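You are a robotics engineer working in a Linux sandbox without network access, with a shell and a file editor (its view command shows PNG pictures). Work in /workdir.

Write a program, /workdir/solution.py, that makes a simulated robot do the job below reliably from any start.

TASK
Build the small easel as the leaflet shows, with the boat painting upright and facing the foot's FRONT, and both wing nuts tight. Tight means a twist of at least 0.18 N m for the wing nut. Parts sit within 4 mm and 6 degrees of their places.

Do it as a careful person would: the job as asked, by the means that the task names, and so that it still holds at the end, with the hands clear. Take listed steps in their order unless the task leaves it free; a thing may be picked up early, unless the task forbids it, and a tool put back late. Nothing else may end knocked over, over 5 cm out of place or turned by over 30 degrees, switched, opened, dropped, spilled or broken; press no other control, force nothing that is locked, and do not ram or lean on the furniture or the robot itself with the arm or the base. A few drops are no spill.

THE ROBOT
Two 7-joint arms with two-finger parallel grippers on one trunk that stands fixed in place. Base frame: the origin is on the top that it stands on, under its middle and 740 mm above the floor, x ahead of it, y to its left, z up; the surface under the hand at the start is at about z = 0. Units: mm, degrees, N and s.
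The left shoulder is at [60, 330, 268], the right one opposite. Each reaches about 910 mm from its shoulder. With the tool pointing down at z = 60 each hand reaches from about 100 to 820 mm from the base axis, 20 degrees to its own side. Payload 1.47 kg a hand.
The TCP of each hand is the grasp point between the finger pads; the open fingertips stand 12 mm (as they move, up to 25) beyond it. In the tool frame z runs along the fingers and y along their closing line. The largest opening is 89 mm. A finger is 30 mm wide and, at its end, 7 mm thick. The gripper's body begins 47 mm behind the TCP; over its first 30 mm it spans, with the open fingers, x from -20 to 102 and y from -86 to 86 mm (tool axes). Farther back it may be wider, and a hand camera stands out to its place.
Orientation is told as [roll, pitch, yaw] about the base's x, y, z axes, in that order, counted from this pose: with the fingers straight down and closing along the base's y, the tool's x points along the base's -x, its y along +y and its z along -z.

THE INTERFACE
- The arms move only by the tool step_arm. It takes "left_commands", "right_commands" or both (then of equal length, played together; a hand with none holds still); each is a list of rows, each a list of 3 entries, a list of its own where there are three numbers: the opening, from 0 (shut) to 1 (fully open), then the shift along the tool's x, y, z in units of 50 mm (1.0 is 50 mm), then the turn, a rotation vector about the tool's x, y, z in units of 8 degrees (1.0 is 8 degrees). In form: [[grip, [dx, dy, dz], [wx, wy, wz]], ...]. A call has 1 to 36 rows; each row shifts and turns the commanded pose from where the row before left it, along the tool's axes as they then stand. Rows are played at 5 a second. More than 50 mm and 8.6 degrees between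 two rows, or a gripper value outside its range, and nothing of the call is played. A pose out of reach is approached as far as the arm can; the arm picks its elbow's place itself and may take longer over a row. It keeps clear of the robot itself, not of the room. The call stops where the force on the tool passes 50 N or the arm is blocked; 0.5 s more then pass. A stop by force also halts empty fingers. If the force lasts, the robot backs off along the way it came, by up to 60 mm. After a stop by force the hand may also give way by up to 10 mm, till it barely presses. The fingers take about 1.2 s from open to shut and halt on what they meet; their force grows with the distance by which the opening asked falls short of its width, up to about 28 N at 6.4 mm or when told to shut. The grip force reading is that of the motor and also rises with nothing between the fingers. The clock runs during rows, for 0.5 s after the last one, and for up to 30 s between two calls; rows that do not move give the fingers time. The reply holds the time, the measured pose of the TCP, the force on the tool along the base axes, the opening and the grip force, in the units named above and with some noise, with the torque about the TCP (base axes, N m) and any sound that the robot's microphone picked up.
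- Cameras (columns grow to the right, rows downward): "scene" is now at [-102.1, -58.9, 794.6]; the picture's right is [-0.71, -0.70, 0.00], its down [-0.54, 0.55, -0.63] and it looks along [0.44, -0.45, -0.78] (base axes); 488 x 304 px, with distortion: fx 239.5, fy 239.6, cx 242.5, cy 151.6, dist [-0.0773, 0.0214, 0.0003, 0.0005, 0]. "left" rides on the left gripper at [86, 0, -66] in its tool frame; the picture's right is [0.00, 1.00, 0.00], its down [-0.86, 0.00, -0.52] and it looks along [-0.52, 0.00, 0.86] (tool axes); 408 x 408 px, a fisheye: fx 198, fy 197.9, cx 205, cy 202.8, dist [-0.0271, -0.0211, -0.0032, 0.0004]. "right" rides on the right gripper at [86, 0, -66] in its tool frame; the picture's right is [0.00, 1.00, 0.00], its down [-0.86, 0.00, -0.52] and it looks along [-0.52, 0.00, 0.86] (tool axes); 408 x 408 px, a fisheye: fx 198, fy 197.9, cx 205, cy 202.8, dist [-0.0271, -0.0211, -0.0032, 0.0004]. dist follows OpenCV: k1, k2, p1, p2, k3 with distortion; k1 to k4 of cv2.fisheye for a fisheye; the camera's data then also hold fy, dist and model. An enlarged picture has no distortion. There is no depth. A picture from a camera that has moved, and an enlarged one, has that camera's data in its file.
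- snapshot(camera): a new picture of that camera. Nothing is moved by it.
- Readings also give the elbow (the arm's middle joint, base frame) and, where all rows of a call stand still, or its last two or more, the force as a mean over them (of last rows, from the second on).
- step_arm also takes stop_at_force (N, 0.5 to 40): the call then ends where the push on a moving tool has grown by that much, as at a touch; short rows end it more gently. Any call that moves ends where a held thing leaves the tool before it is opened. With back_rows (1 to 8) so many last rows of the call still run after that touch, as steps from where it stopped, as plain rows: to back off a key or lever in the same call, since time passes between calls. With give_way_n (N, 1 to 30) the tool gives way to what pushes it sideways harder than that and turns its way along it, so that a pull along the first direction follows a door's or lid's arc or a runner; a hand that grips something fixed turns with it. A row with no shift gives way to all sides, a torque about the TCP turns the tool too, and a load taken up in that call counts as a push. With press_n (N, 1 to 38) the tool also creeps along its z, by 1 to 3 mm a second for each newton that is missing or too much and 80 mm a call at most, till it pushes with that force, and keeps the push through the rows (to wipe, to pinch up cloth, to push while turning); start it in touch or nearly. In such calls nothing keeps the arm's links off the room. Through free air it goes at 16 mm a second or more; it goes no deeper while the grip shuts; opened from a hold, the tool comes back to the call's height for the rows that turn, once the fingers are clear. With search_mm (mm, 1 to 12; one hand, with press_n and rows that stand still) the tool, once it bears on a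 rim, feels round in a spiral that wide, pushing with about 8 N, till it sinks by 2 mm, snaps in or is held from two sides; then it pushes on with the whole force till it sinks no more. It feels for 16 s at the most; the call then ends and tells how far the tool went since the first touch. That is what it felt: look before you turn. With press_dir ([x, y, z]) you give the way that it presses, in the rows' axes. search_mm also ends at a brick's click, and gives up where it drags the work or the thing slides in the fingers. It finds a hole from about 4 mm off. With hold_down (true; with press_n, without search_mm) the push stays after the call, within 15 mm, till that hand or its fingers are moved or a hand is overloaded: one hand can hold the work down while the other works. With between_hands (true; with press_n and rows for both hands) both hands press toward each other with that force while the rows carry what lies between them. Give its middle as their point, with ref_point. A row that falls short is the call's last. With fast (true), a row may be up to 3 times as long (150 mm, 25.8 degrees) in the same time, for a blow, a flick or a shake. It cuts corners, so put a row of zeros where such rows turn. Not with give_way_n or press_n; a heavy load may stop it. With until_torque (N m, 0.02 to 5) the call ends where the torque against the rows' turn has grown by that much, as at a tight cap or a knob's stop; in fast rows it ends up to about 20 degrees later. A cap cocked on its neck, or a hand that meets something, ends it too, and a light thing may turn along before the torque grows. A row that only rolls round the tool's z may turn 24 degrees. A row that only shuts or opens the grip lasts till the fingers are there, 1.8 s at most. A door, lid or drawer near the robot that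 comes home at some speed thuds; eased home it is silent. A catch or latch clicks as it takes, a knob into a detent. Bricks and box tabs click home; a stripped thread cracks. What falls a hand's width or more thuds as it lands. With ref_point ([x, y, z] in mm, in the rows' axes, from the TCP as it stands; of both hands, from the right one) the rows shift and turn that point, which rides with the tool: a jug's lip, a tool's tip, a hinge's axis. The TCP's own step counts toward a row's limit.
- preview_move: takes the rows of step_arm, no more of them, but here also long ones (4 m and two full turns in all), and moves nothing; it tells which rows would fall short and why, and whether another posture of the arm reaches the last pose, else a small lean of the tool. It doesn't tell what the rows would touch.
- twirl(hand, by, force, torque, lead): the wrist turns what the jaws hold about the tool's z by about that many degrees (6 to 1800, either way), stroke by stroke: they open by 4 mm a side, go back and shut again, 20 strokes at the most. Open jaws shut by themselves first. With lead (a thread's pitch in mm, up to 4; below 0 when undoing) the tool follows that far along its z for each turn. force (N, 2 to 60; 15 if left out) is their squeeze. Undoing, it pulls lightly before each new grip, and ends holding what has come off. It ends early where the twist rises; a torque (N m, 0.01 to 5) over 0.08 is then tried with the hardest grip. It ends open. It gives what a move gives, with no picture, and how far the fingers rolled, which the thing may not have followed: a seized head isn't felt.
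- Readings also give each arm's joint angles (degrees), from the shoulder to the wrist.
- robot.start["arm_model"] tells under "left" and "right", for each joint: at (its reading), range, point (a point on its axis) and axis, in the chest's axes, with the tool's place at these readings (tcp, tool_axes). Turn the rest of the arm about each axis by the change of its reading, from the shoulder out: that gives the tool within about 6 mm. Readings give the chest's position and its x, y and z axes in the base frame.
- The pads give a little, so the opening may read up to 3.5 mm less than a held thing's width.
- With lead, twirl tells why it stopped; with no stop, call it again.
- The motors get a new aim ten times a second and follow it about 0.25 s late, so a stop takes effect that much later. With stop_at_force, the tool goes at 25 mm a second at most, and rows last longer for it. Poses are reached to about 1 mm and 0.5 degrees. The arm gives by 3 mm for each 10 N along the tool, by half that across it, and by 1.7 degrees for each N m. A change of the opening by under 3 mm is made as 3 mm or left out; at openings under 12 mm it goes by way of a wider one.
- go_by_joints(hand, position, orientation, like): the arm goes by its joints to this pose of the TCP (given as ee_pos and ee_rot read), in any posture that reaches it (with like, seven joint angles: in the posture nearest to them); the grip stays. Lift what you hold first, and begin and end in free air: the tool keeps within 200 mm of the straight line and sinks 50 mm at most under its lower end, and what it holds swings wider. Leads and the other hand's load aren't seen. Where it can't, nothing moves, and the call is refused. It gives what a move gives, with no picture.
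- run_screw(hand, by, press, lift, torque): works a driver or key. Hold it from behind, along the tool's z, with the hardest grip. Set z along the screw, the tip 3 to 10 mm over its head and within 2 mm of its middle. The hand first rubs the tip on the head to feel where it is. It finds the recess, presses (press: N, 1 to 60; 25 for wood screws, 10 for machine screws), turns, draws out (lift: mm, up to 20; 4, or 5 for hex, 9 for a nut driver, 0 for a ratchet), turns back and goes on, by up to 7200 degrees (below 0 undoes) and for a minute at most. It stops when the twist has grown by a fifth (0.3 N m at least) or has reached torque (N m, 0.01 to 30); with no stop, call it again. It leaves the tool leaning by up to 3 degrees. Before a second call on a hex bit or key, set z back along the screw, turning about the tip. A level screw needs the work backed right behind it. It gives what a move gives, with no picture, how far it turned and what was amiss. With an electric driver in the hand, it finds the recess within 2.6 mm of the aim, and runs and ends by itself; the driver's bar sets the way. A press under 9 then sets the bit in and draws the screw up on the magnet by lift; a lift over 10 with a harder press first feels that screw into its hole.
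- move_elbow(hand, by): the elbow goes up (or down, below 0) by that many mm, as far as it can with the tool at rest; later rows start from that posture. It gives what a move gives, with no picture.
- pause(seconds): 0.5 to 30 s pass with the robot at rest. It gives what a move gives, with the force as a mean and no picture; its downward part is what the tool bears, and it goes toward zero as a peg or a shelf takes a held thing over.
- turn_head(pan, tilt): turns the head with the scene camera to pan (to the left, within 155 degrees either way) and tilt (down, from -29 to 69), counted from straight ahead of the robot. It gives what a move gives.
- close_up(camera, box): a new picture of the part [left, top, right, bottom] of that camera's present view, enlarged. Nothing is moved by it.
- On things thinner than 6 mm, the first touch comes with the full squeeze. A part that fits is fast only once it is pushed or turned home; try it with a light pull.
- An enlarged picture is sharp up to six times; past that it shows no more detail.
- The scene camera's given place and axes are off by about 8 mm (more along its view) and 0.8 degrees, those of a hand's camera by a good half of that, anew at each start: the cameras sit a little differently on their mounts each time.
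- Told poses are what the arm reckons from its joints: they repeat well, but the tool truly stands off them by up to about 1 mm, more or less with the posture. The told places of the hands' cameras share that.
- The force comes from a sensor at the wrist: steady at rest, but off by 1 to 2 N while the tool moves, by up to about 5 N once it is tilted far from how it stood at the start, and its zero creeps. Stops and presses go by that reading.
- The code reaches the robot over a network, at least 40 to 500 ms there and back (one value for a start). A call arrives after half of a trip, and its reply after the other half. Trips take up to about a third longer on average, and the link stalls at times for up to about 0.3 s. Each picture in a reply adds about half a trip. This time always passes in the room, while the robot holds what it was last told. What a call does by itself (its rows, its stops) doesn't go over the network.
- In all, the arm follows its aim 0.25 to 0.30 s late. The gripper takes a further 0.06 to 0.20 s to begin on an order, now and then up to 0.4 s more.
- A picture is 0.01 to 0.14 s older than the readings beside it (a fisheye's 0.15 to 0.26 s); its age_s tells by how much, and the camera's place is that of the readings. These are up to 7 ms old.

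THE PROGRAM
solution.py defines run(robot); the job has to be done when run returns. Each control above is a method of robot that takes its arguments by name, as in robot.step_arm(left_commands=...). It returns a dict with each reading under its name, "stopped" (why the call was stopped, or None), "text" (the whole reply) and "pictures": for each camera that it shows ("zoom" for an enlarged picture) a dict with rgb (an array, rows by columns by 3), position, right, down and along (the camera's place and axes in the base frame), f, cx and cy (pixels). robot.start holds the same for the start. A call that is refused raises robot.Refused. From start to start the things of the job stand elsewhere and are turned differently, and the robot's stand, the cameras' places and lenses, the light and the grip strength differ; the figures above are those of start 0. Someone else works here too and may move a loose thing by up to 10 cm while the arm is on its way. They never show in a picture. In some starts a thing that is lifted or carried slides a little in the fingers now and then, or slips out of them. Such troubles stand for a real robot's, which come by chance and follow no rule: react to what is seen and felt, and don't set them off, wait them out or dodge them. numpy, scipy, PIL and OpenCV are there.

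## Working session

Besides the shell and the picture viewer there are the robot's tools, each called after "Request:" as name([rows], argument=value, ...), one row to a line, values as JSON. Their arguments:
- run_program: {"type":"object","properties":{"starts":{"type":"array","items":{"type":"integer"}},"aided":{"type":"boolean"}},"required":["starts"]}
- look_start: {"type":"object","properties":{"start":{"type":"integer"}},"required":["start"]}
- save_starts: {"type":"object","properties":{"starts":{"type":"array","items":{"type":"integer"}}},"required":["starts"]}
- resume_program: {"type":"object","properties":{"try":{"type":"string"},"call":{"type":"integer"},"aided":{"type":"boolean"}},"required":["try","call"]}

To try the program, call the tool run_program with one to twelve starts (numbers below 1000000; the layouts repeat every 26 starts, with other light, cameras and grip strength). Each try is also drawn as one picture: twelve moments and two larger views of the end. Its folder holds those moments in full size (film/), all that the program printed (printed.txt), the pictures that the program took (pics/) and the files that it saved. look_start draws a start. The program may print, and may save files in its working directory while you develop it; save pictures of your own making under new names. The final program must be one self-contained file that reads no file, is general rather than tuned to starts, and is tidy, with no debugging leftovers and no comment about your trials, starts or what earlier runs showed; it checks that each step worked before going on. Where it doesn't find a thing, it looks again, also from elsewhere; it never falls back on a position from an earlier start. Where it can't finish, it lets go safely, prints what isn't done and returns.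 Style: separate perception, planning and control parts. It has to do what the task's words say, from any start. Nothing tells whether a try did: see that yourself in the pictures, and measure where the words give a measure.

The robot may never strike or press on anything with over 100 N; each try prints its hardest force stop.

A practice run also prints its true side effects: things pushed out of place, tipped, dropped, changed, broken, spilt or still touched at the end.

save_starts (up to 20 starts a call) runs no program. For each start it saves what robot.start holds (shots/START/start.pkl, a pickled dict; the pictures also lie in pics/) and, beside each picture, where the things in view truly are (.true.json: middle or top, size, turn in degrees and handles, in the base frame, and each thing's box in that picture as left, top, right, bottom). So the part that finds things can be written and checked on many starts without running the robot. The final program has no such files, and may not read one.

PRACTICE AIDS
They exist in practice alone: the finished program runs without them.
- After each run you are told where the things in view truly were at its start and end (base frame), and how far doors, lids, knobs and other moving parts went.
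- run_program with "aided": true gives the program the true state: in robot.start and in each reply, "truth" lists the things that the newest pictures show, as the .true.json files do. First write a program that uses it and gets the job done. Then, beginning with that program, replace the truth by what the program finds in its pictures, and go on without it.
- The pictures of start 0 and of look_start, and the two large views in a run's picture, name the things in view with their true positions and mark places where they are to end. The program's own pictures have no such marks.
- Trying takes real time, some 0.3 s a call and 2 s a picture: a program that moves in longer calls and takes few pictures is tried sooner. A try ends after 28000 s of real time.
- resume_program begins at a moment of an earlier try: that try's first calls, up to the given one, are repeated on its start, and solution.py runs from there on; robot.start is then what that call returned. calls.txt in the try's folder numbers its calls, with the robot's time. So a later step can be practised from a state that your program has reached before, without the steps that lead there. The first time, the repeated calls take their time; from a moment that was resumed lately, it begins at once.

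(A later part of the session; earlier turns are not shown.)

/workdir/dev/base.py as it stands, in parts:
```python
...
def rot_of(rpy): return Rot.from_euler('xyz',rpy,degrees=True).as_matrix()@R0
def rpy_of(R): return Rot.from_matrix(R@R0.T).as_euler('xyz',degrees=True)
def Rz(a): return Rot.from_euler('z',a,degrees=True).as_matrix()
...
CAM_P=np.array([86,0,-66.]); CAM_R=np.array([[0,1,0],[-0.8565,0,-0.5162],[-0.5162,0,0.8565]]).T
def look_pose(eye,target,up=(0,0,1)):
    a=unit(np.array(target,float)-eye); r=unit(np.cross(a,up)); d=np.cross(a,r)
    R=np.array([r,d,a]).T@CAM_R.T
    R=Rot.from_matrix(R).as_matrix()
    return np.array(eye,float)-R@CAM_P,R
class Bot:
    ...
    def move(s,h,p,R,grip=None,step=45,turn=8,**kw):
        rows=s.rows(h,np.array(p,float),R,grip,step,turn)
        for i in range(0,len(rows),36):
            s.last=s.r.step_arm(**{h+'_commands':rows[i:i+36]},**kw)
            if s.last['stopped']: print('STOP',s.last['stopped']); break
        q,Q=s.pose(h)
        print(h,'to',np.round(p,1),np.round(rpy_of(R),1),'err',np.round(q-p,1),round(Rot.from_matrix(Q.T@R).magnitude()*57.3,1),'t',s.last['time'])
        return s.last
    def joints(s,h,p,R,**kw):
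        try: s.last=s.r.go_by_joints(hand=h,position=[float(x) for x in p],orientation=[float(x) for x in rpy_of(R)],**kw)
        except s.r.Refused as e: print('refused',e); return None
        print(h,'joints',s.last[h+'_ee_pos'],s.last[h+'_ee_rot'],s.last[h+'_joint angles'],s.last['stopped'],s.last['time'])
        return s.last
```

Request:
run_program(starts=[1], aided=true)

```text
start 1: the program ran to its end; ended at 5 s after 10 calls; force stops 0; side effects: none; picture: runs/004_start1/film.png
truly, at the start (base frame, mm): easel foot middle [516.0, -183.0, 22.0], turned -104.0 degrees; notched back rail middle [436.0, 148.0, 13.0], turned -39.0 degrees; easel upright middle [612.0, -310.0, 7.0], turned 134.0 degrees; dipper cup middle [122.0, -108.0, 16.0], turned -108.0 degrees; easel upright middle [671.0, -333.0, 7.0], turned 138.0 degrees; dipper cup middle [146.0, 152.0, 16.0], turned 93.0 degrees; easel ledge middle [749.0, -395.0, 11.0], turned -150.0 degrees; small boat painting middle [264.0, -117.0, 68.0], turned 99.0 degrees; canvas clamp middle [446.0, -22.0, 11.0], turned -137.0 degrees; head rail middle [340.0, 43.0, 6.0], turned -122.0 degrees; wing nut middle [263.0, 156.0, 11.0], turned -145.0 degrees; wing nut middle [259.0, 84.0, 9.0], turned -137.0 degrees; leaflet middle [395.0, -489.0, 133.0], turned 136.0 degrees; canvas holder middle [264.0, -117.0, 15.0], turned 99.0 degrees
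truly, at the end (base frame, mm): easel foot middle [516.0, -183.0, 22.0], turned -104.0 degrees; notched back rail middle [436.0, 148.0, 13.0], turned -39.0 degrees; easel upright middle [612.0, -310.0, 7.0], turned 134.0 degrees; dipper cup middle [122.0, -108.0, 16.0], turned -108.0 degrees; easel upright middle [671.0, -333.0, 7.0], turned 138.0 degrees; dipper cup middle [146.0, 152.0, 16.0], turned 93.0 degrees; easel ledge middle [749.0, -395.0, 11.0], turned -150.0 degrees; small boat painting middle [264.0, -117.0, 68.0], turned 99.0 degrees; canvas clamp middle [446.0, -22.0, 11.0], turned -137.0 degrees; head rail middle [340.0, 43.0, 6.0], turned -122.0 degrees; wing nut middle [263.0, 156.0, 11.0], turned -145.0 degrees; wing nut middle [259.0, 84.0, 9.0], turned -137.0 degrees; canvas holder middle [264.0, -117.0, 15.0], turned 99.0 degrees; leaflet middle [395.0, -489.0, 133.0], turned 136.0 degrees
: [26.9, 8.1, 13.2, 95.4, -1.9, 76.7, -139.5]
left_elbow: [136.0, 277.9, 551.2]
right_ee_pos: [620.0, -380.3, 420.4]
right_ee_rot: [0.1, 0.1, 0.0]
right_contact_force: [0.1, -0.1, 0.1]
right_ft_torque: [0.01, -0.02, 0.0]
right_gripper_width: 88.7
right_finger_force: 0.1
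right_joint angles: [141.5, -41.3, -102.5, 48.0, -44.4, 113.5, -166.2]
right_elbow: [250.1, -416.1, 480.9]
right joints allow a turn about the tool's z of: [360.0, -10.0]
chest position: [-0.1, 0.1, 268.1]
chest axes: [[1.0, 0.0001, 0.0], [-0.0001, 1.0, 0.0], [0.0, 0.0, 1.0]]
head pan, tilt: [-7.3, 58.3]
dict_keys([])
[ 574.59830698 -303.1997371   223.5897107 ] [ 180.           86.17873747 -134.02760489]
left hand would fall short: row 6, 7, 8, 9, 10, 11, 12, 13 (row 6: the arm is stretched; short by 23.0 mm and 7.0 degrees; no clear posture reaches the last pose from here)
right to [ 700 -500  450] [0. 0. 0.] err [-62.   92.7 -24.5] 0.3 t 3.1
refused it found no way there; nothing moved
taken
1.19 times; it has an f, cx and cy of its own
{'position': array([374.7,   1.5, 365.3]), 'right': array([-1.e-04,  1.e+00, -8.e-04]), 'down': array([8.562e-01, 5.000e-04, 5.167e-01]), 'along': array([ 5.167e-01, -6.000e-04, -8.562e-01]), 'f': 235.0, 'cx': 203.8, 'cy': 209.9, 'age_s': 0.187} (408, 408, 3)
2.37 times; it has an f, cx and cy of its own
{'position': array([374.7,   1.5, 365.3]), 'right': array([-1.e-04,  1.e+00, -8.e-04]), 'down': array([8.562e-01, 5.000e-04, 5.168e-01]), 'along': array([ 5.168e-01, -6.000e-04, -8.562e-01]), 'f': 469.8, 'cx': 394.9, 'cy': 340.4, 'age_s': 0.193} (408, 408, 3)
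2.37 times; it has an f, cx and cy of its own
{'position': array([374.7,   1.5, 365.3]), 'right': array([-1.e-04,  1.e+00, -8.e-04]), 'down': array([8.561e-01, 5.000e-04, 5.168e-01]), 'along': array([ 5.168e-01, -6.000e-04, -8.562e-01]), 'f': 469.8, 'cx': 12.7, 'cy': 340.4, 'age_s': 0.189} (408, 408, 3)
2.34 times; it has an f, cx and cy of its own
{'position': array([374.7,   1.5, 365.4]), 'right': array([-1.e-04,  1.e+00, -8.e-04]), 'down': array([8.561e-01, 5.000e-04, 5.168e-01]), 'along': array([ 5.168e-01, -6.000e-04, -8.561e-01]), 'f': 463.7, 'cx': 395.1, 'cy': 54.1, 'age_s': 0.198} (408, 408, 3)
2.34 times; it has an f, cx and cy of its own
{'position': array([374.7,   1.5, 365.3]), 'right': array([ 0.e+00,  1.e+00, -8.e-04]), 'down': array([8.561e-01, 5.000e-04, 5.168e-01]), 'along': array([ 5.168e-01, -6.000e-04, -8.561e-01]), 'f': 463.7, 'cx': 12.6, 'cy': 54.1, 'age_s': 0.194} (408, 408, 3)
```

```bash
cd /workdir; head -c 5500 runs/004_start1/printed.txt; ls runs/004_start1 runs/004_start1/*/; cat runs/004_start1/calls.txt
```

```text
dict_keys(['stopped', 'text', 'time', 'left_ee_pos', 'left_ee_rot', 'left_contact_force', 'left_ft_torque', 'left_gripper_width', 'left_finger_force', 'left_joint angles', 'left_elbow', 'right_ee_pos', 'right_ee_rot', 'right_contact_force', 'right_ft_torque', 'right_gripper_width', 'right_finger_force', 'right_joint angles', 'right_elbow', 'chest position', 'chest axes', 'head pan, tilt', 'truth', 'pictures', 'arm_model'])
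['Refused', 'start']
[{'name': 'easel foot', 'centre': [516.0, -183.0, 22.0], 'size': [172.0, 170.0, 44.0], 'yaw': -104.0, 'tilt': 0, 'foot_top_z': [0.0, 44.0]}, {'name': 'notched back rail', 'centre': [436.0, 148.0, 13.0], 'size': [172.0, 16.0, 26.0], 'yaw': -39.0, 'tilt': 0, 'foot_top_z': [0.0, 26.0]}, {'name': 'easel upright', 'centre': [612.0, -310.0, 7.0], 'size': [28.0, 14.0, 238.0], 'yaw': 134.0, 'tilt': 90, 'foot_top_z': [0.0, 14.0]}, {'name': 'dipper cup', 'centre': [122.0, -108.0, 16.0], 'size': [37.0, 37.0, 32.0], 'yaw': -108.0, 'tilt': 0, 'foot_top_z': [0.0, 32.0]}, {'name': 'easel upright', 'centre': [671.0, -333.0, 7.0], 'size': [28.0, 14.0, 238.0], 'yaw': 138.0, 'tilt': 90, 'foot_top_z': [0.0, 14.0]}, {'name': 'dipper cup', 'centre': [146.0, 152.0, 16.0], 'size': [37.0, 37.0, 32.0], 'yaw': 93.0, 'tilt': 0, 'foot_top_z': [0.0, 32.0]}, {'name': 'easel ledge', 'centre': [749.0, -395.0, 11.0], 'size': [270.0, 54.0, 21.0], 'yaw': -150.0, 'tilt': 0, 'foot_top_z': [0.0, 21.0]}, {'name': 'small boat painting', 'centre': [264.0, -117.0, 68.0], 'size': [160.0, 16.0, 120.0], 'yaw': 99.0, 'tilt': 0, 'foot_top_z': [8.0, 128.0]}, {'name': 'canvas clamp', 'centre': [446.0, -22.0, 11.0], 'size': [190.0, 46.0, 22.0], 'yaw': -137.0, 'tilt': 0, 'foot_top_z': [0.0, 22.0]}, {'name': 'head rail', 'centre': [340.0, 43.0, 6.0], 'size': [184.0, 24.0, 12.0], 'yaw': -122.0, 'tilt': 0, 'foot_top_z': [0.0, 12.0]}, {'name': 'wing nut', 'centre': [263.0, 156.0, 11.0], 'size': [38.0, 17.0, 21.0], 'yaw': -145.0, 'tilt': 0, 'foot_top_z': [0.0, 21.0]}, {'name': 'wing nut', 'centre': [259.0, 84.0, 9.0], 'size': [38.0, 17.0, 21.0], 'yaw': -137.0, 'tilt': 90, 'foot_top_z': [0.0, 17.0]}, {'name': 'leaflet', 'centre': [395.0, -489.0, 133.0], 'size': [420.0, 193.0, 265.0], 'yaw': 136.0, 'tilt': 0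, 'foot_top_z': [0.0, 265.0]}, {'name': 'canvas holder', 'centre': [264.0, -117.0, 15.0], 'size': [120.0, 60.0, 30.0], 'yaw': 99.0, 'tilt': 0, 'foot_top_z': [0.0, 30.0]}]
right to [ 620 -380  420] [0. 0. 0.] err [ 0.  -0.3  0.4] 0.1 t 1.8
time: 1.8
left_ee_pos: [463.1, 2.3, 300.9]
left_ee_rot: [0.0, 0.0, 0.0]
left_contact_force: [0.0, 0.2, -0.1]
left_ft_torque: [-0.02, -0.01, -0.01]
left_gripper_width: 88.7
left_finger_force: 0.2
left_joint angles: [26.9, 8.1, 13.2, 95.4, -1.9, 76.7, -139.5]
left_elbow: [136.0, 277.9, 551.2]
right_ee_pos: [620.0, -380.3, 420.4]
right_ee_rot: [0.1, 0.1, 0.0]
right_contact_force: [0.1, -0.1, 0.1]
right_ft_torque: [0.01, -0.02, 0.0]
right_gripper_width: 88.7
right_finger_force: 0.1
right_joint angles: [141.5, -41.3, -102.5, 48.0, -44.4, 113.5, -166.2]
right_elbow: [250.1, -416.1, 480.9]
right joints allow a turn about the tool's z of: [360.0, -10.0]
chest position: [-0.1, 0.1, 268.1]
chest axes: [[1.0, 0.0001, 0.0], [-0.0001, 1.0, 0.0], [0.0, 0.0, 1.0]]
head pan, tilt: [-7.3, 58.3]
dict_keys([])
[ 574.59830698 -303.1997371   223.5897107 ] [ 180.           86.17873747 -134.02760489]
left hand would fall short: row 6, 7, 8, 9, 10, 11, 12, 13 (row 6: the arm is stretched; short by 23.0 mm and 7.0 degrees; no clear posture reaches the last pose from here)
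right to [ 700 -500  450] [0. 0. 0.] err [-62.   92.7 -24.5] 0.3 t 3.1
refused it found no way there; nothing moved
taken
1.19 times; it has an f, cx and cy of its own
{'position': array([374.7,   1.5, 365.3]), 'right': array([-1.e-04,  1.e+00, -8.e-04]), 'down': array([8.562e-01, 5.000e-04, 5.167e-01]), 'along': array([ 5.167e-01, -6.000e-04, -8.562e-01]), 'f': 235.0, 'cx': 203.8, 'cy': 209.9, 'age_s': 0.187} (408, 408, 3)
2.37 times; it has an f, cx and cy of its own
{'position': array([374.7,   1.5, 365.3]), 'right': array([-1.e-04,  1.e+00, -8.e-04]), 'down': array([8.562e-01, 5.000e-04, 5.168e-01]), 'along': array([ 5.168e-01, -6.000e-04, -8.562e-01]), 'f': 469.8, 'cx': 394.9, 'cy': 340.4, 'age_s': 0.193} (408, 408, 3)
2.37 times; it has an f, cx and cy of its own
{'position': array([374.7,   1.5, 365.3]), 'right': array([-1.e-04,  1.e+00, -8.e-04]), 'down': array([8.561e-01, 5.000e-04, 5.168e-01]), 'along': array([ 5.168e-01, -6.000e-04, -8.562e-01]), 'f': 469.8, 'cx': 12.7, 'cy': 340.4, 'age_s': 0.189} (408, 408, 3)
2.34 times; it has an f, cx and cy of its own
{'position': array([374.7,   1.5, 365.4]), 'right': array([-1.e-04,  1.e+00, -8.e-04]), 'down': array([8.561e-01, 5.000e-04, 5.168e-01]), 'along': array([ 5.168e-01, -6.000e-04, -8.561e-01]), 'f': 463.7, 'cx': 395.1, 'cy': 54.1, 'age_s': 0.198} (408, 408, 3)
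2.34 times; it has an f, cx and cy of its own
{'position': array([374.7,   1.5, 365.3]), 'right': array([ 0.e+00,  1.e+00, -8.e-04]), 'down': array([8.561e-01, 5.000e-04, 5.168e-01]), 'along': array([ 5.168e-01, -6.000e-04, -8.561e-01]), 'f': 463.7, 'cx': 12.6, 'cy': 54.1, 'age_s': 0.194} (408, 408, 3)
runs/004_start1:
calls.txt
film
film.png
pics
printed.txt
solution.py

runs/004_start1/film/:
00_0s.png
01_0s.png
02_0s.png
03_0s.png
04_0s.png
05_0s.png
06_5s.png
07_5s.png
08_5s.png
09_5s.png
10_5s.png
11_5s.png

runs/004_start1/pics/:
000_left.json
000_left.png
000_right.json
000_right.png
000_scene.json
000_scene.png
005_left.json
005_left.png
006_zoom.json
006_zoom.png
007_zoom.json
007_zoom.png
008_zoom.json
008_zoom.png
009_zoom.json
009_zoom.png
010_zoom.json
010_zoom.png
1 1.8 s step_arm
2 2.0 s preview_move
3 3.1 s step_arm
4 3.6 s snapshot
5 3.8 s close_up
6 4.0 s close_up
7 4.3 s close_up
8 4.5 s close_up
9 4.7 s close_up
```

```bash
cd /workdir; cat dev/base.py > solution.py; cat >> solution.py <<'E'
def run(robot):
    b=Bot(robot)
    L=np.array([395,-489,135.]); n=np.array([.695,.719,0])
    r=robot.close_up(camera='scene',box=[300,60,420,180])
    p,R=look_pose(L+n*200+[0,0,260],L)
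    print(p,rpy_of(R))
    b.move('left',[400,200,350],rot_of([0,0,0]))
    b.joints('right',p,R)
    r=robot.snapshot(camera='right'); print(r['text'])
    for box in ([60,100,350,310],[60,120,170,210],[150,120,260,210],[240,120,350,210],[60,200,170,290],[150,200,260,290],[240,200,350,290]):
        r=robot.close_up(camera='right',box=box); print(r['text'])
E
```

```text
(no output)
```

Request:
run_program(starts=[1])

```text
start 1: the program ran to its end; ended at 10 s after 11 calls; force stops 0; side effects: none; picture: runs/005_start1/film.png
truly, at the start (base frame, mm): easel foot middle [516.0, -183.0, 22.0], turned -104.0 degrees; notched back rail middle [436.0, 148.0, 13.0], turned -39.0 degrees; easel upright middle [612.0, -310.0, 7.0], turned 134.0 degrees; dipper cup middle [122.0, -108.0, 16.0], turned -108.0 degrees; easel upright middle [671.0, -333.0, 7.0], turned 138.0 degrees; dipper cup middle [146.0, 152.0, 16.0], turned 93.0 degrees; easel ledge middle [749.0, -395.0, 11.0], turned -150.0 degrees; small boat painting middle [264.0, -117.0, 68.0], turned 99.0 degrees; canvas clamp middle [446.0, -22.0, 11.0], turned -137.0 degrees; head rail middle [340.0, 43.0, 6.0], turned -122.0 degrees; wing nut middle [263.0, 156.0, 11.0], turned -145.0 degrees; wing nut middle [259.0, 84.0, 9.0], turned -137.0 degrees; leaflet middle [395.0, -489.0, 133.0], turned 136.0 degrees; canvas holder middle [264.0, -117.0, 15.0], turned 99.0 degrees
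truly, at the end (base frame, mm): easel foot middle [516.0, -183.0, 22.0], turned -104.0 degrees; notched back rail middle [436.0, 148.0, 13.0], turned -39.0 degrees; easel upright middle [612.0, -310.0, 7.0], turned 134.0 degrees; dipper cup middle [122.0, -108.0, 16.0], turned -108.0 degrees; easel upright middle [671.0, -333.0, 7.0], turned 138.0 degrees; dipper cup middle [146.0, 152.0, 16.0], turned 93.0 degrees; easel ledge middle [749.0, -395.0, 11.0], turned -150.0 degrees; small boat painting middle [264.0, -117.0, 68.0], turned 99.0 degrees; canvas clamp middle [446.0, -22.0, 11.0], turned -137.0 degrees; head rail middle [340.0, 43.0, 6.0], turned -122.0 degrees; wing nut middle [263.0, 156.0, 11.0], turned -145.0 degrees; wing nut middle [259.0, 84.0, 9.0], turned -137.0 degrees; leaflet middle [395.0, -489.0, 133.0], turned 136.0 degrees; canvas holder middle [264.0, -117.0, 15.0], turned 99.0 degrees
[ 513.04397049 -366.87969096  290.87106153] [5.40694296e-14 6.86451524e+01 4.59723951e+01]
left to [400 200 350] [0. 0. 0.] err [ 0.   0.2 -0.3] 0.0 t 2.6
right joints [513.3, -366.4, 290.9] [-0.2, 68.6, 45.9] [52.1, 62.3, -72.8, 69.6, -4.7, 117.5, 107.8] None 8.4
taken
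0.91 times; it has an f, cx and cy of its own
2.40 times; it has an f, cx and cy of its own
3.36 times; it has an f, cx and cy of its own
2.40 times; it has an f, cx and cy of its own
2.37 times; it has an f, cx and cy of its own
3.33 times; it has an f, cx and cy of its own
2.37 times; it has an f, cx and cy of its own
```

```bash
cd /workdir; cat > dev/mont.py <<'E'
import sys,cv2,numpy as np
# mont.py out cols scale files...
out,cols,sc=sys.argv[1],int(sys.argv[2]),float(sys.argv[3])
ims=[]
for f in sys.argv[4:]:
    im=cv2.resize(cv2.imread(f),None,fx=sc,fy=sc,interpolation=cv2.INTER_CUBIC if sc>=1 else cv2.INTER_AREA)
    cv2.putText(im,f.split('/')[-1][:-4],(3,12),0,0.4,(0,255,255),1); ims.append(im)
H=max(i.shape[0] for i in ims);W=max(i.shape[1] for i in ims)
ims=[cv2.copyMakeBorder(i,0,H-i.shape[0],0,W-i.shape[1],0) for i in ims]
while len(ims)%cols: ims.append(ims[0]*0)
cv2.imwrite(out,np.vstack([np.hstack(ims[i:i+cols]) for i in range(0,len(ims),cols)]))
E
ls runs/005_start1/pics/*.png; python3 dev/mont.py dev/m.png 3 1.3 $(ls runs/005_start1/pics/*.png | tail -9)
```

```text
runs/005_start1/pics/000_left.png
runs/005_start1/pics/000_right.png
runs/005_start1/pics/000_scene.png
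runs/005_start1/pics/001_zoom.png
runs/005_start1/pics/005_right.png
runs/005_start1/pics/006_zoom.png
runs/005_start1/pics/007_zoom.png
runs/005_start1/pics/008_zoom.png
runs/005_start1/pics/009_zoom.png
runs/005_start1/pics/010_zoom.png
runs/005_start1/pics/011_zoom.png
runs/005_start1/pics/012_zoom.png
```

View /workdir/dev/m.png

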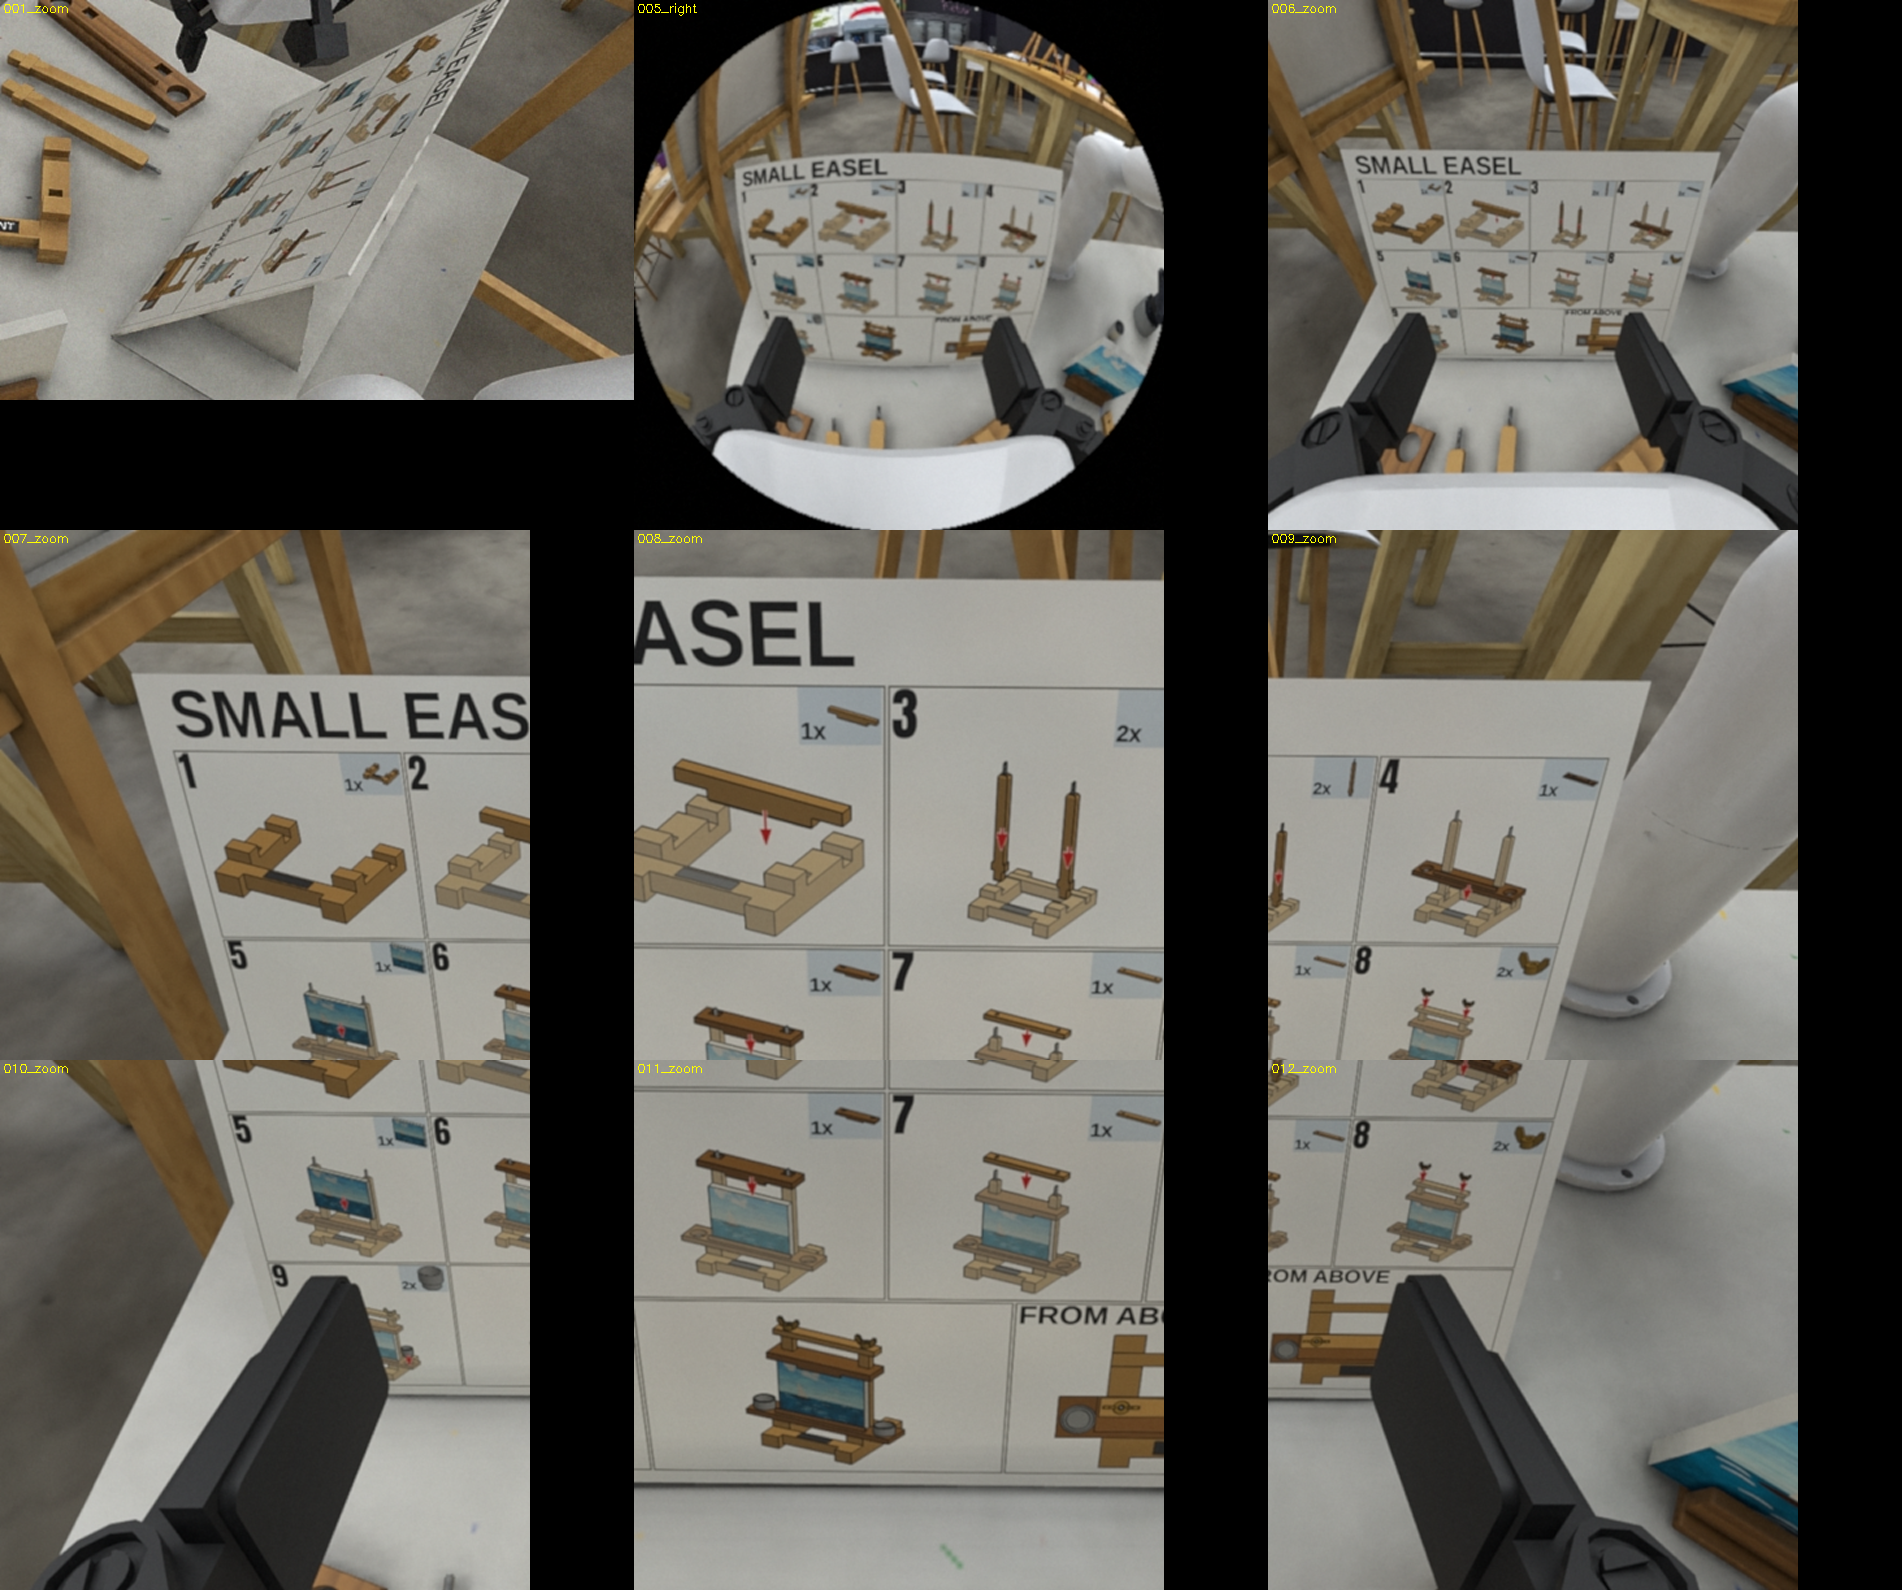

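```bash
cd /workdir; cat >> dev/base.py <<'E'
def project(pic,P):
    P=np.atleast_2d(np.asarray(P,float))-pic['position']
    x,y,z=P@pic['right'],P@pic['down'],P@pic['along']
    fy=pic.get('fy',pic['f'])
    if pic.get('model')=='fisheye':
        r=np.hypot(x,y)+1e-9; t=np.arctan2(r,z); k=pic['dist']
        s=t*(1+k[0]*t**2+k[1]*t**4+k[2]*t**6+k[3]*t**8)/r
        return np.c_[pic['f']*x*s+pic['cx'],fy*y*s+pic['cy']]
    x,y=x/z,y/z
    if pic.get('model')=='radial':
        k=pic['dist']; r2=x*x+y*y; g=1+k[0]*r2+k[1]*r2*r2+k[4]*r2**3
        x,y=x*g+2*k[2]*x*y+k[3]*(r2+2*x*x),y*g+k[2]*(r2+2*y*y)+2*k[3]*x*y
    return np.c_[pic['f']*x+pic['cx'],fy*y+pic['cy']]
def zoom_at(robot,cam,pic,P,half):
    u,v=project(pic,P)[0]
    return robot.close_up(camera=cam,box=[int(max(0,u-half)),int(max(0,v-half)),int(min(407,u+half)),int(min(407,v+half))])
E
cat dev/base.py > solution.py; cat >> solution.py <<'E'
def run(robot):
    b=Bot(robot)
    L=np.array([395,-489,135.]); n=np.array([.695,.719,0])
    p,R=look_pose(L+n*200+[0,0,200],L+[0,0,-85])
    b.move('left',[400,200,350],rot_of([0,0,0]))
    b.joints('right',p,R)
    r=robot.snapshot(camera='right'); pic=r['pictures']['right']
    t=np.array([-n[1],n[0],0])
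    for z,d,xs in [(200,-20,(-155,-52,52,155)),(125,30,(-155,-52,52,155)),(45,75,(-140,0,140))]:
        for x in xs:
            zoom_at(robot,'right',pic,L*[1,1,0]+t*x+n*d+[0,0,z],38)
E
```

```text
(no output)
```

Request:
run_program(starts=[1], aided=true)

```text
start 1: the program ran to its end; ended at 11 s after 14 calls; force stops 0; side effects: none; picture: runs/006_start1/film.png
truly, at the start (base frame, mm): easel foot middle [516.0, -183.0, 22.0], turned -104.0 degrees; notched back rail middle [436.0, 148.0, 13.0], turned -39.0 degrees; easel upright middle [612.0, -310.0, 7.0], turned 134.0 degrees; dipper cup middle [122.0, -108.0, 16.0], turned -108.0 degrees; easel upright middle [671.0, -333.0, 7.0], turned 138.0 degrees; dipper cup middle [146.0, 152.0, 16.0], turned 93.0 degrees; easel ledge middle [749.0, -395.0, 11.0], turned -150.0 degrees; small boat painting middle [264.0, -117.0, 68.0], turned 99.0 degrees; canvas clamp middle [446.0, -22.0, 11.0], turned -137.0 degrees; head rail middle [340.0, 43.0, 6.0], turned -122.0 degrees; wing nut middle [263.0, 156.0, 11.0], turned -145.0 degrees; wing nut middle [259.0, 84.0, 9.0], turned -137.0 degrees; leaflet middle [395.0, -489.0, 133.0], turned 136.0 degrees; canvas holder middle [264.0, -117.0, 15.0], turned 99.0 degrees
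truly, at the end (base frame, mm): easel foot middle [516.0, -183.0, 22.0], turned -104.0 degrees; notched back rail middle [436.0, 148.0, 13.0], turned -39.0 degrees; easel upright middle [612.0, -310.0, 7.0], turned 134.0 degrees; dipper cup middle [122.0, -108.0, 16.0], turned -108.0 degrees; easel upright middle [671.0, -333.0, 7.0], turned 138.0 degrees; dipper cup middle [146.0, 152.0, 16.0], turned 93.0 degrees; easel ledge middle [749.0, -395.0, 11.0], turned -150.0 degrees; small boat painting middle [264.0, -117.0, 68.0], turned 99.0 degrees; canvas clamp middle [446.0, -22.0, 11.0], turned -137.0 degrees; head rail middle [340.0, 43.0, 6.0], turned -122.0 degrees; wing nut middle [263.0, 156.0, 11.0], turned -145.0 degrees; wing nut middle [259.0, 84.0, 9.0], turned -137.0 degrees; leaflet middle [395.0, -489.0, 133.0], turned 136.0 degrees; canvas holder middle [264.0, -117.0, 15.0], turned 99.0 degrees
left to [400 200 350] [0. 0. 0.] err [-0.1 -0.1 -0.4] 0.0 t 2.4
right joints [516.0, -363.4, 229.8] [-0.4, 66.1, 45.7] [52.1, 62.5, -67.6, 74.2, -1.2, 112.2, 114.8] None 8.4
```

```bash
cd /workdir; R=$(ls -d runs/* | tail -1); python3 dev/mont.py dev/m.png 4 1.2 $(ls $R/pics/*.png | tail -12)
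```

```text
(no output)
```

View /workdir/dev/m.png

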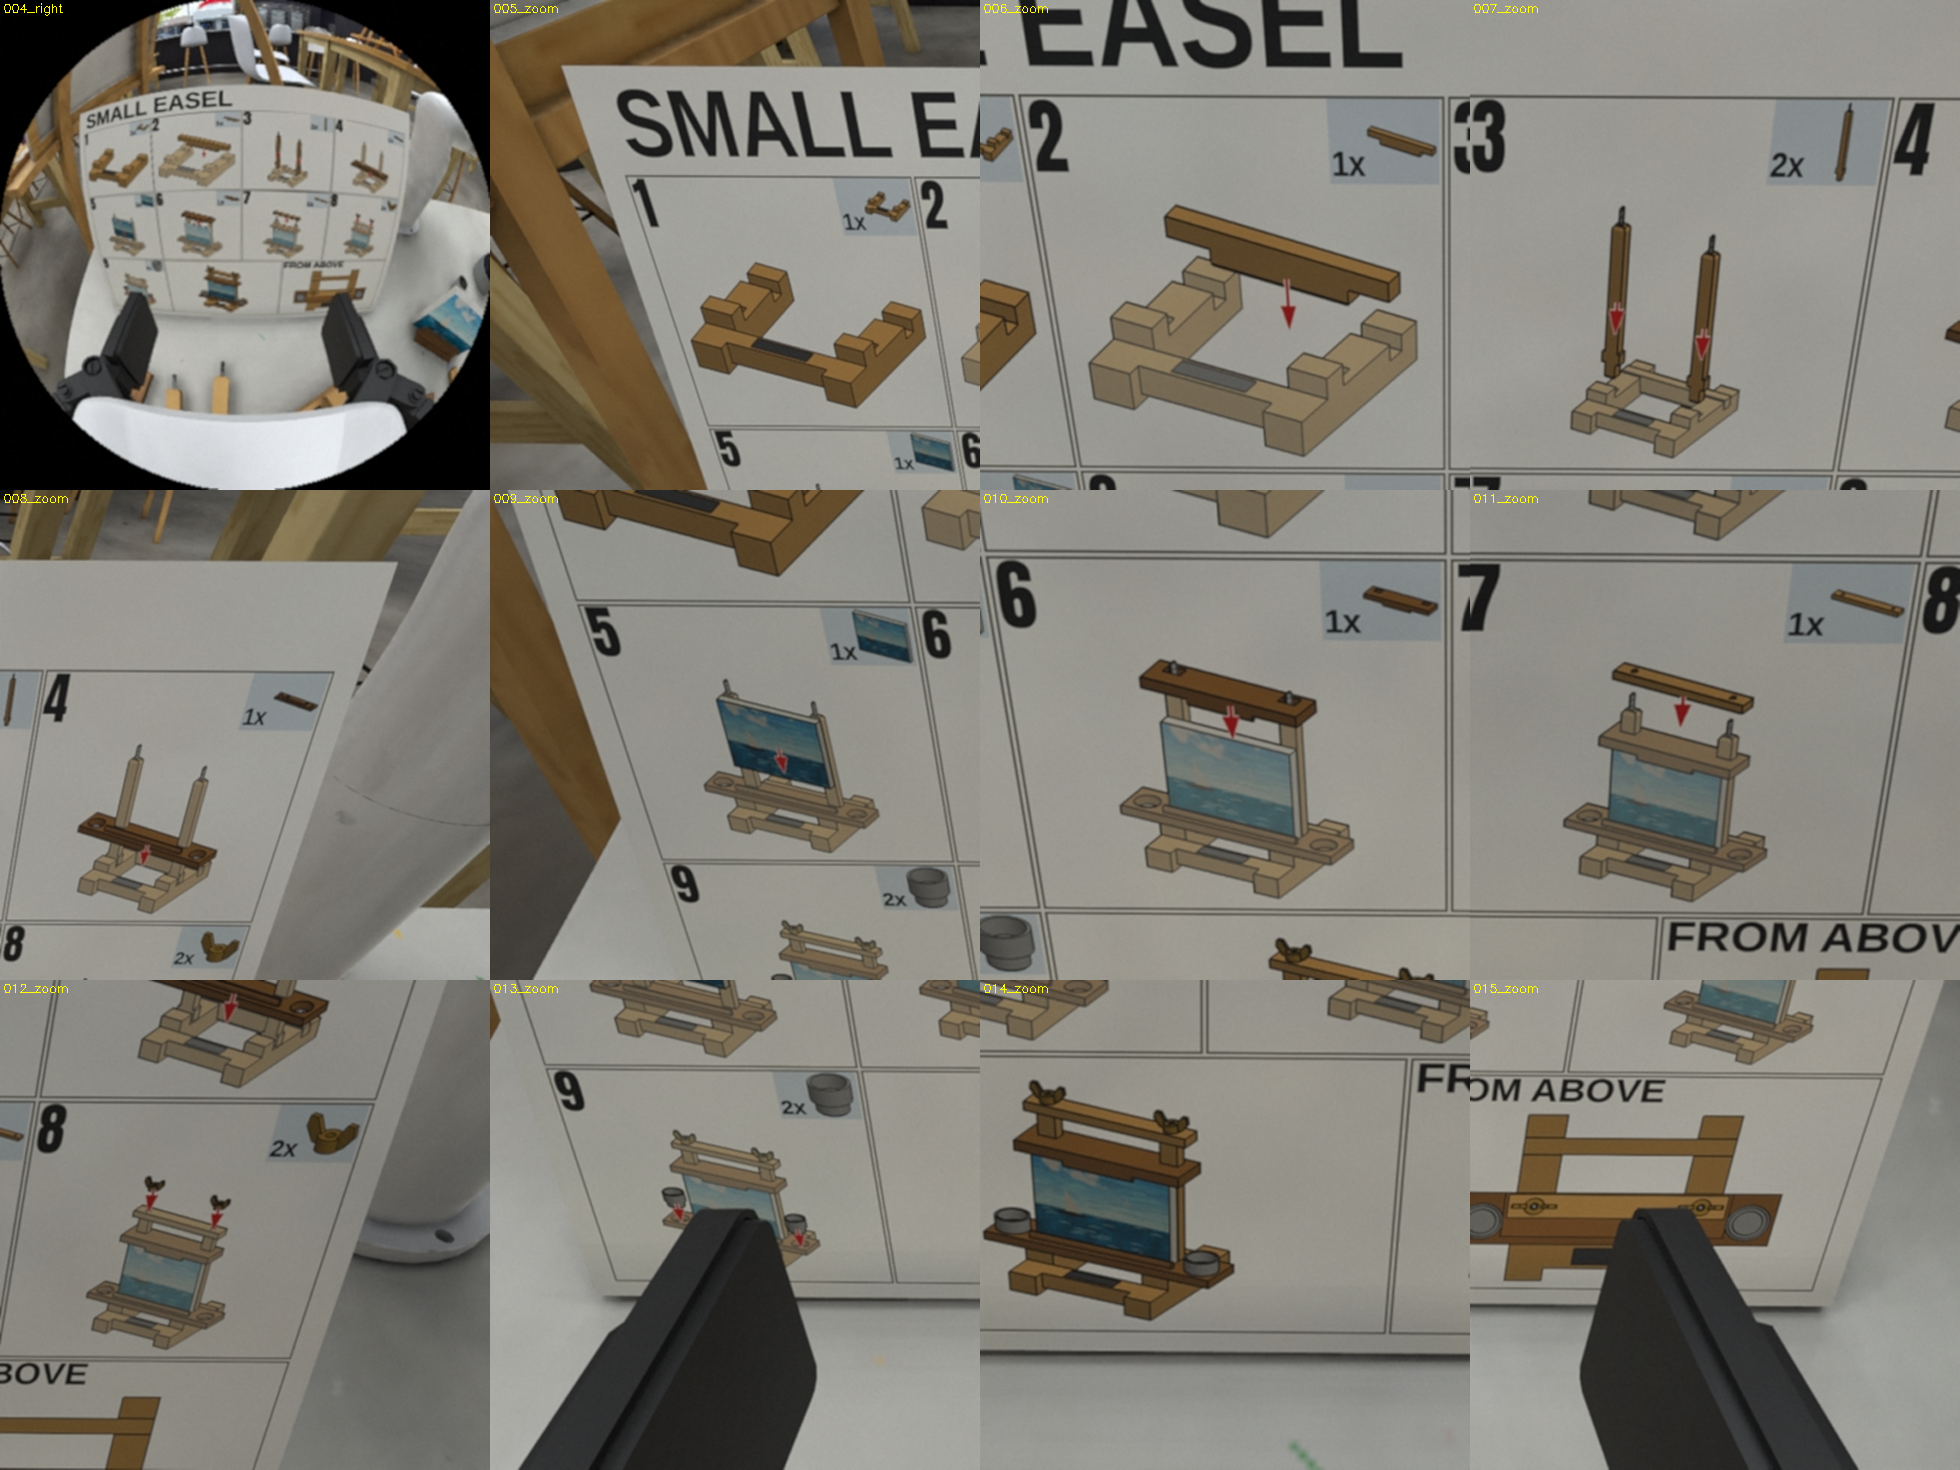

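```bash
cd /workdir; cat > dev/kin0.py <<'E'
import pickle,numpy as np
from scipy.spatial.transform import Rotation as Rot
np.set_printoptions(precision=2,suppress=True,linewidth=150)
for s in (0,1,5):
  d=pickle.load(open(f'shots/{s}/start.pkl','rb'))
  for h in('left','right'):
    m=d['arm_model'][h]
    R=np.eye(3);t=np.zeros(3);pts=[];axs=[]
    for p,a,q in zip(m['point'],m['axis'],m['at']):
        p=np.array(p);a=np.array(a);a/=np.linalg.norm(a)
        pts.append(R@p+t);axs.append(R@a)
        Q=Rot.from_rotvec(-a*q,degrees=True).as_matrix()
        t=R@(p-Q@p)+t;R=R@Q
    print(s,h);print(np.c_[pts,axs]);print(R@m['tcp']+t,(R@np.array(m['tool_axes']).T).round(3).tolist())
E
python3 dev/kin0.py
```

```text
0 left
[[ 60.   330.     0.     0.     0.    -1.  ]
 [ 60.   330.     0.     0.     1.     0.  ]
 [ 60.04 330.01 293.02   0.    -0.    -1.  ]
 [112.45 329.99 293.02  -0.     1.    -0.  ]
 [ 34.88 330.   635.6    0.    -0.    -1.  ]
 [ 34.88 330.   635.6    0.     1.     0.  ]
 [-41.08 330.   732.55   0.     0.    -1.  ]]
[-41.15 329.95 882.35] [[-1.0, 0.0, -0.0], [-0.0, -1.0, -0.0], [-0.0, -0.0, 1.0]]
0 right
[[  60.   -330.      0.      0.      0.      1.  ]
 [  60.   -330.      0.     -0.      1.      0.  ]
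 [  60.07 -329.96  293.03   -0.      0.      1.  ]
 [ 112.5  -330.    293.03    0.      1.     -0.  ]
 [  35.   -329.91  635.59    0.      0.      1.  ]
 [  35.   -329.91  635.59   -0.      1.     -0.  ]
 [ -40.97 -329.97  732.58    0.      0.      1.  ]]
[ -40.97 -330.06  882.38] [[-1.0, -0.0, 0.0], [0.0, -1.0, 0.0], [0.0, 0.0, 1.0]]
1 left
[[ 60.   330.     0.     0.     0.    -1.  ]
 [ 60.   330.     0.     0.     1.     0.  ]
 [ 59.99 330.01 293.02   0.    -0.    -1.  ]
 [112.49 329.93 293.02   0.     1.     0.  ]
 [ 34.98 330.01 635.48   0.     0.    -1.  ]
 [ 34.98 330.01 635.48   0.     1.     0.  ]
 [-41.08 329.99 732.47   0.     0.    -1.  ]]
[-41.07 330.   882.27] [[-1.0, -0.0, -0.0], [0.0, -1.0, -0.0], [-0.0, -0.0, 1.0]]
1 right
[[  60.   -330.      0.      0.      0.      1.  ]
 [  60.   -330.      0.     -0.      1.      0.  ]
 [  59.98 -329.97  293.04   -0.      0.      1.  ]
 [ 112.52 -329.99  293.03    0.      1.      0.  ]
 [  35.04 -329.93  635.57    0.     -0.      1.  ]
 [  35.04 -329.93  635.57   -0.      1.      0.  ]
 [ -40.96 -329.95  732.62    0.     -0.      1.  ]]
[ -40.99 -329.92  882.42] [[-1.0, -0.0, 0.0], [0.0, -1.0, -0.0], [0.0, -0.0, 1.0]]
5 left
[[ 60.   330.     0.     0.     0.    -1.  ]
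 [ 60.   330.     0.     0.     1.     0.  ]
 [ 60.02 330.05 293.03  -0.    -0.    -1.  ]
 [112.5  329.97 293.06   0.     1.    -0.  ]
 [ 35.04 330.03 635.58  -0.     0.    -1.  ]
 [ 35.04 330.03 635.58   0.     1.    -0.  ]
 [-40.93 330.05 732.62  -0.    -0.    -1.  ]]
[-40.93 330.07 882.42] [[-1.0, -0.0, 0.0], [0.0, -1.0, 0.0], [0.0, 0.0, 1.0]]
5 right
[[  60.   -330.      0.      0.      0.      1.  ]
 [  60.   -330.      0.     -0.      1.      0.  ]
 [  60.   -329.99  293.      0.      0.      1.  ]
 [ 112.52 -330.04  293.02    0.      1.     -0.  ]
 [  35.06 -329.95  635.47    0.      0.      1.  ]
 [  35.06 -329.95  635.47    0.      1.     -0.  ]
 [ -40.97 -329.97  732.44    0.      0.      1.  ]]
[ -40.91 -329.93  882.24] [[-1.0, -0.0, 0.0], [0.0, -1.0, 0.0], [0.0, 0.0, 1.0]]
```

```bash
cd /workdir; cat >> dev/base.py <<'E'
def view_pose(target,dist,yaw,pitch=0,roll=0):
    R=Rz(yaw)@rot_of([roll,pitch,0])
    eye=np.array(target,float)-R@CAM_R[:,2]*dist
    return eye-R@CAM_P,R
E
cat dev/base.py > solution.py; cat >> solution.py <<'E'
def run(robot):
    b=Bot(robot)
    T=robot.start['truth']
    b.move('left',[350,330,350],rot_of([0,0,0]))
    def shoot(t,offs,views,half,hand='right',dist=250):
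        c=np.array(t['centre']); a=np.radians(t['yaw']); u=np.array([np.cos(a),np.sin(a),0]); v=np.array([-u[1],u[0],0])
        for yaw,pitch in views:
            p,R=view_pose(c,dist,yaw,pitch)
            if b.joints(hand,p,R) is None: continue
            pic=robot.snapshot(camera=hand)['pictures'][hand]
            print('   shot',t['name'])
            for o in offs: zoom_at(robot,hand,pic,c+o[0]*u+o[1]*v,half)
    g=lambda n:[t for t in T if t['name']==n]
    shoot(g('easel foot')[0],[(-68,-40),(-68,40),(68,-40),(68,40)],[(-14,25),(166,10),(76,-10)],45)
    shoot(g('easel upright')[0],[(0,-85),(0,85)],[(134,25),(44,0),(-46,-10)],45)
    shoot(g('easel ledge')[0],[(-90,0),(90,0)],[(-60,0),(-10,-15)],45)
    shoot(g('canvas clamp')[0],[(-50,0),(50,0)],[(-47,25),(133,-10),(43,-10)],45)
    shoot(g('head rail')[0],[(-50,0),(50,0)],[(-32,25),(58,-10)],45)
    shoot(g('small boat painting')[0],[(-50,0),(50,0)],[(189,-10),(99,-10)],55)
    b.joints('right',[400,-400,350],rot_of([0,0,0]))
    shoot(g('notched back rail')[0],[(-50,0),(50,0)],[(51,-20),(-39,10)],45,'left')
    for t in g('wing nut'): shoot(t,[(0,0)],[(t['yaw']+180,25),(t['yaw']+90,-15),(t['yaw']-90,-15)],34,'left',170)
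    shoot(g('dipper cup')[1],[(0,0)],[(-90,25),(-120,-25)],34,'left',180)
E
```

```text
(no output)
```

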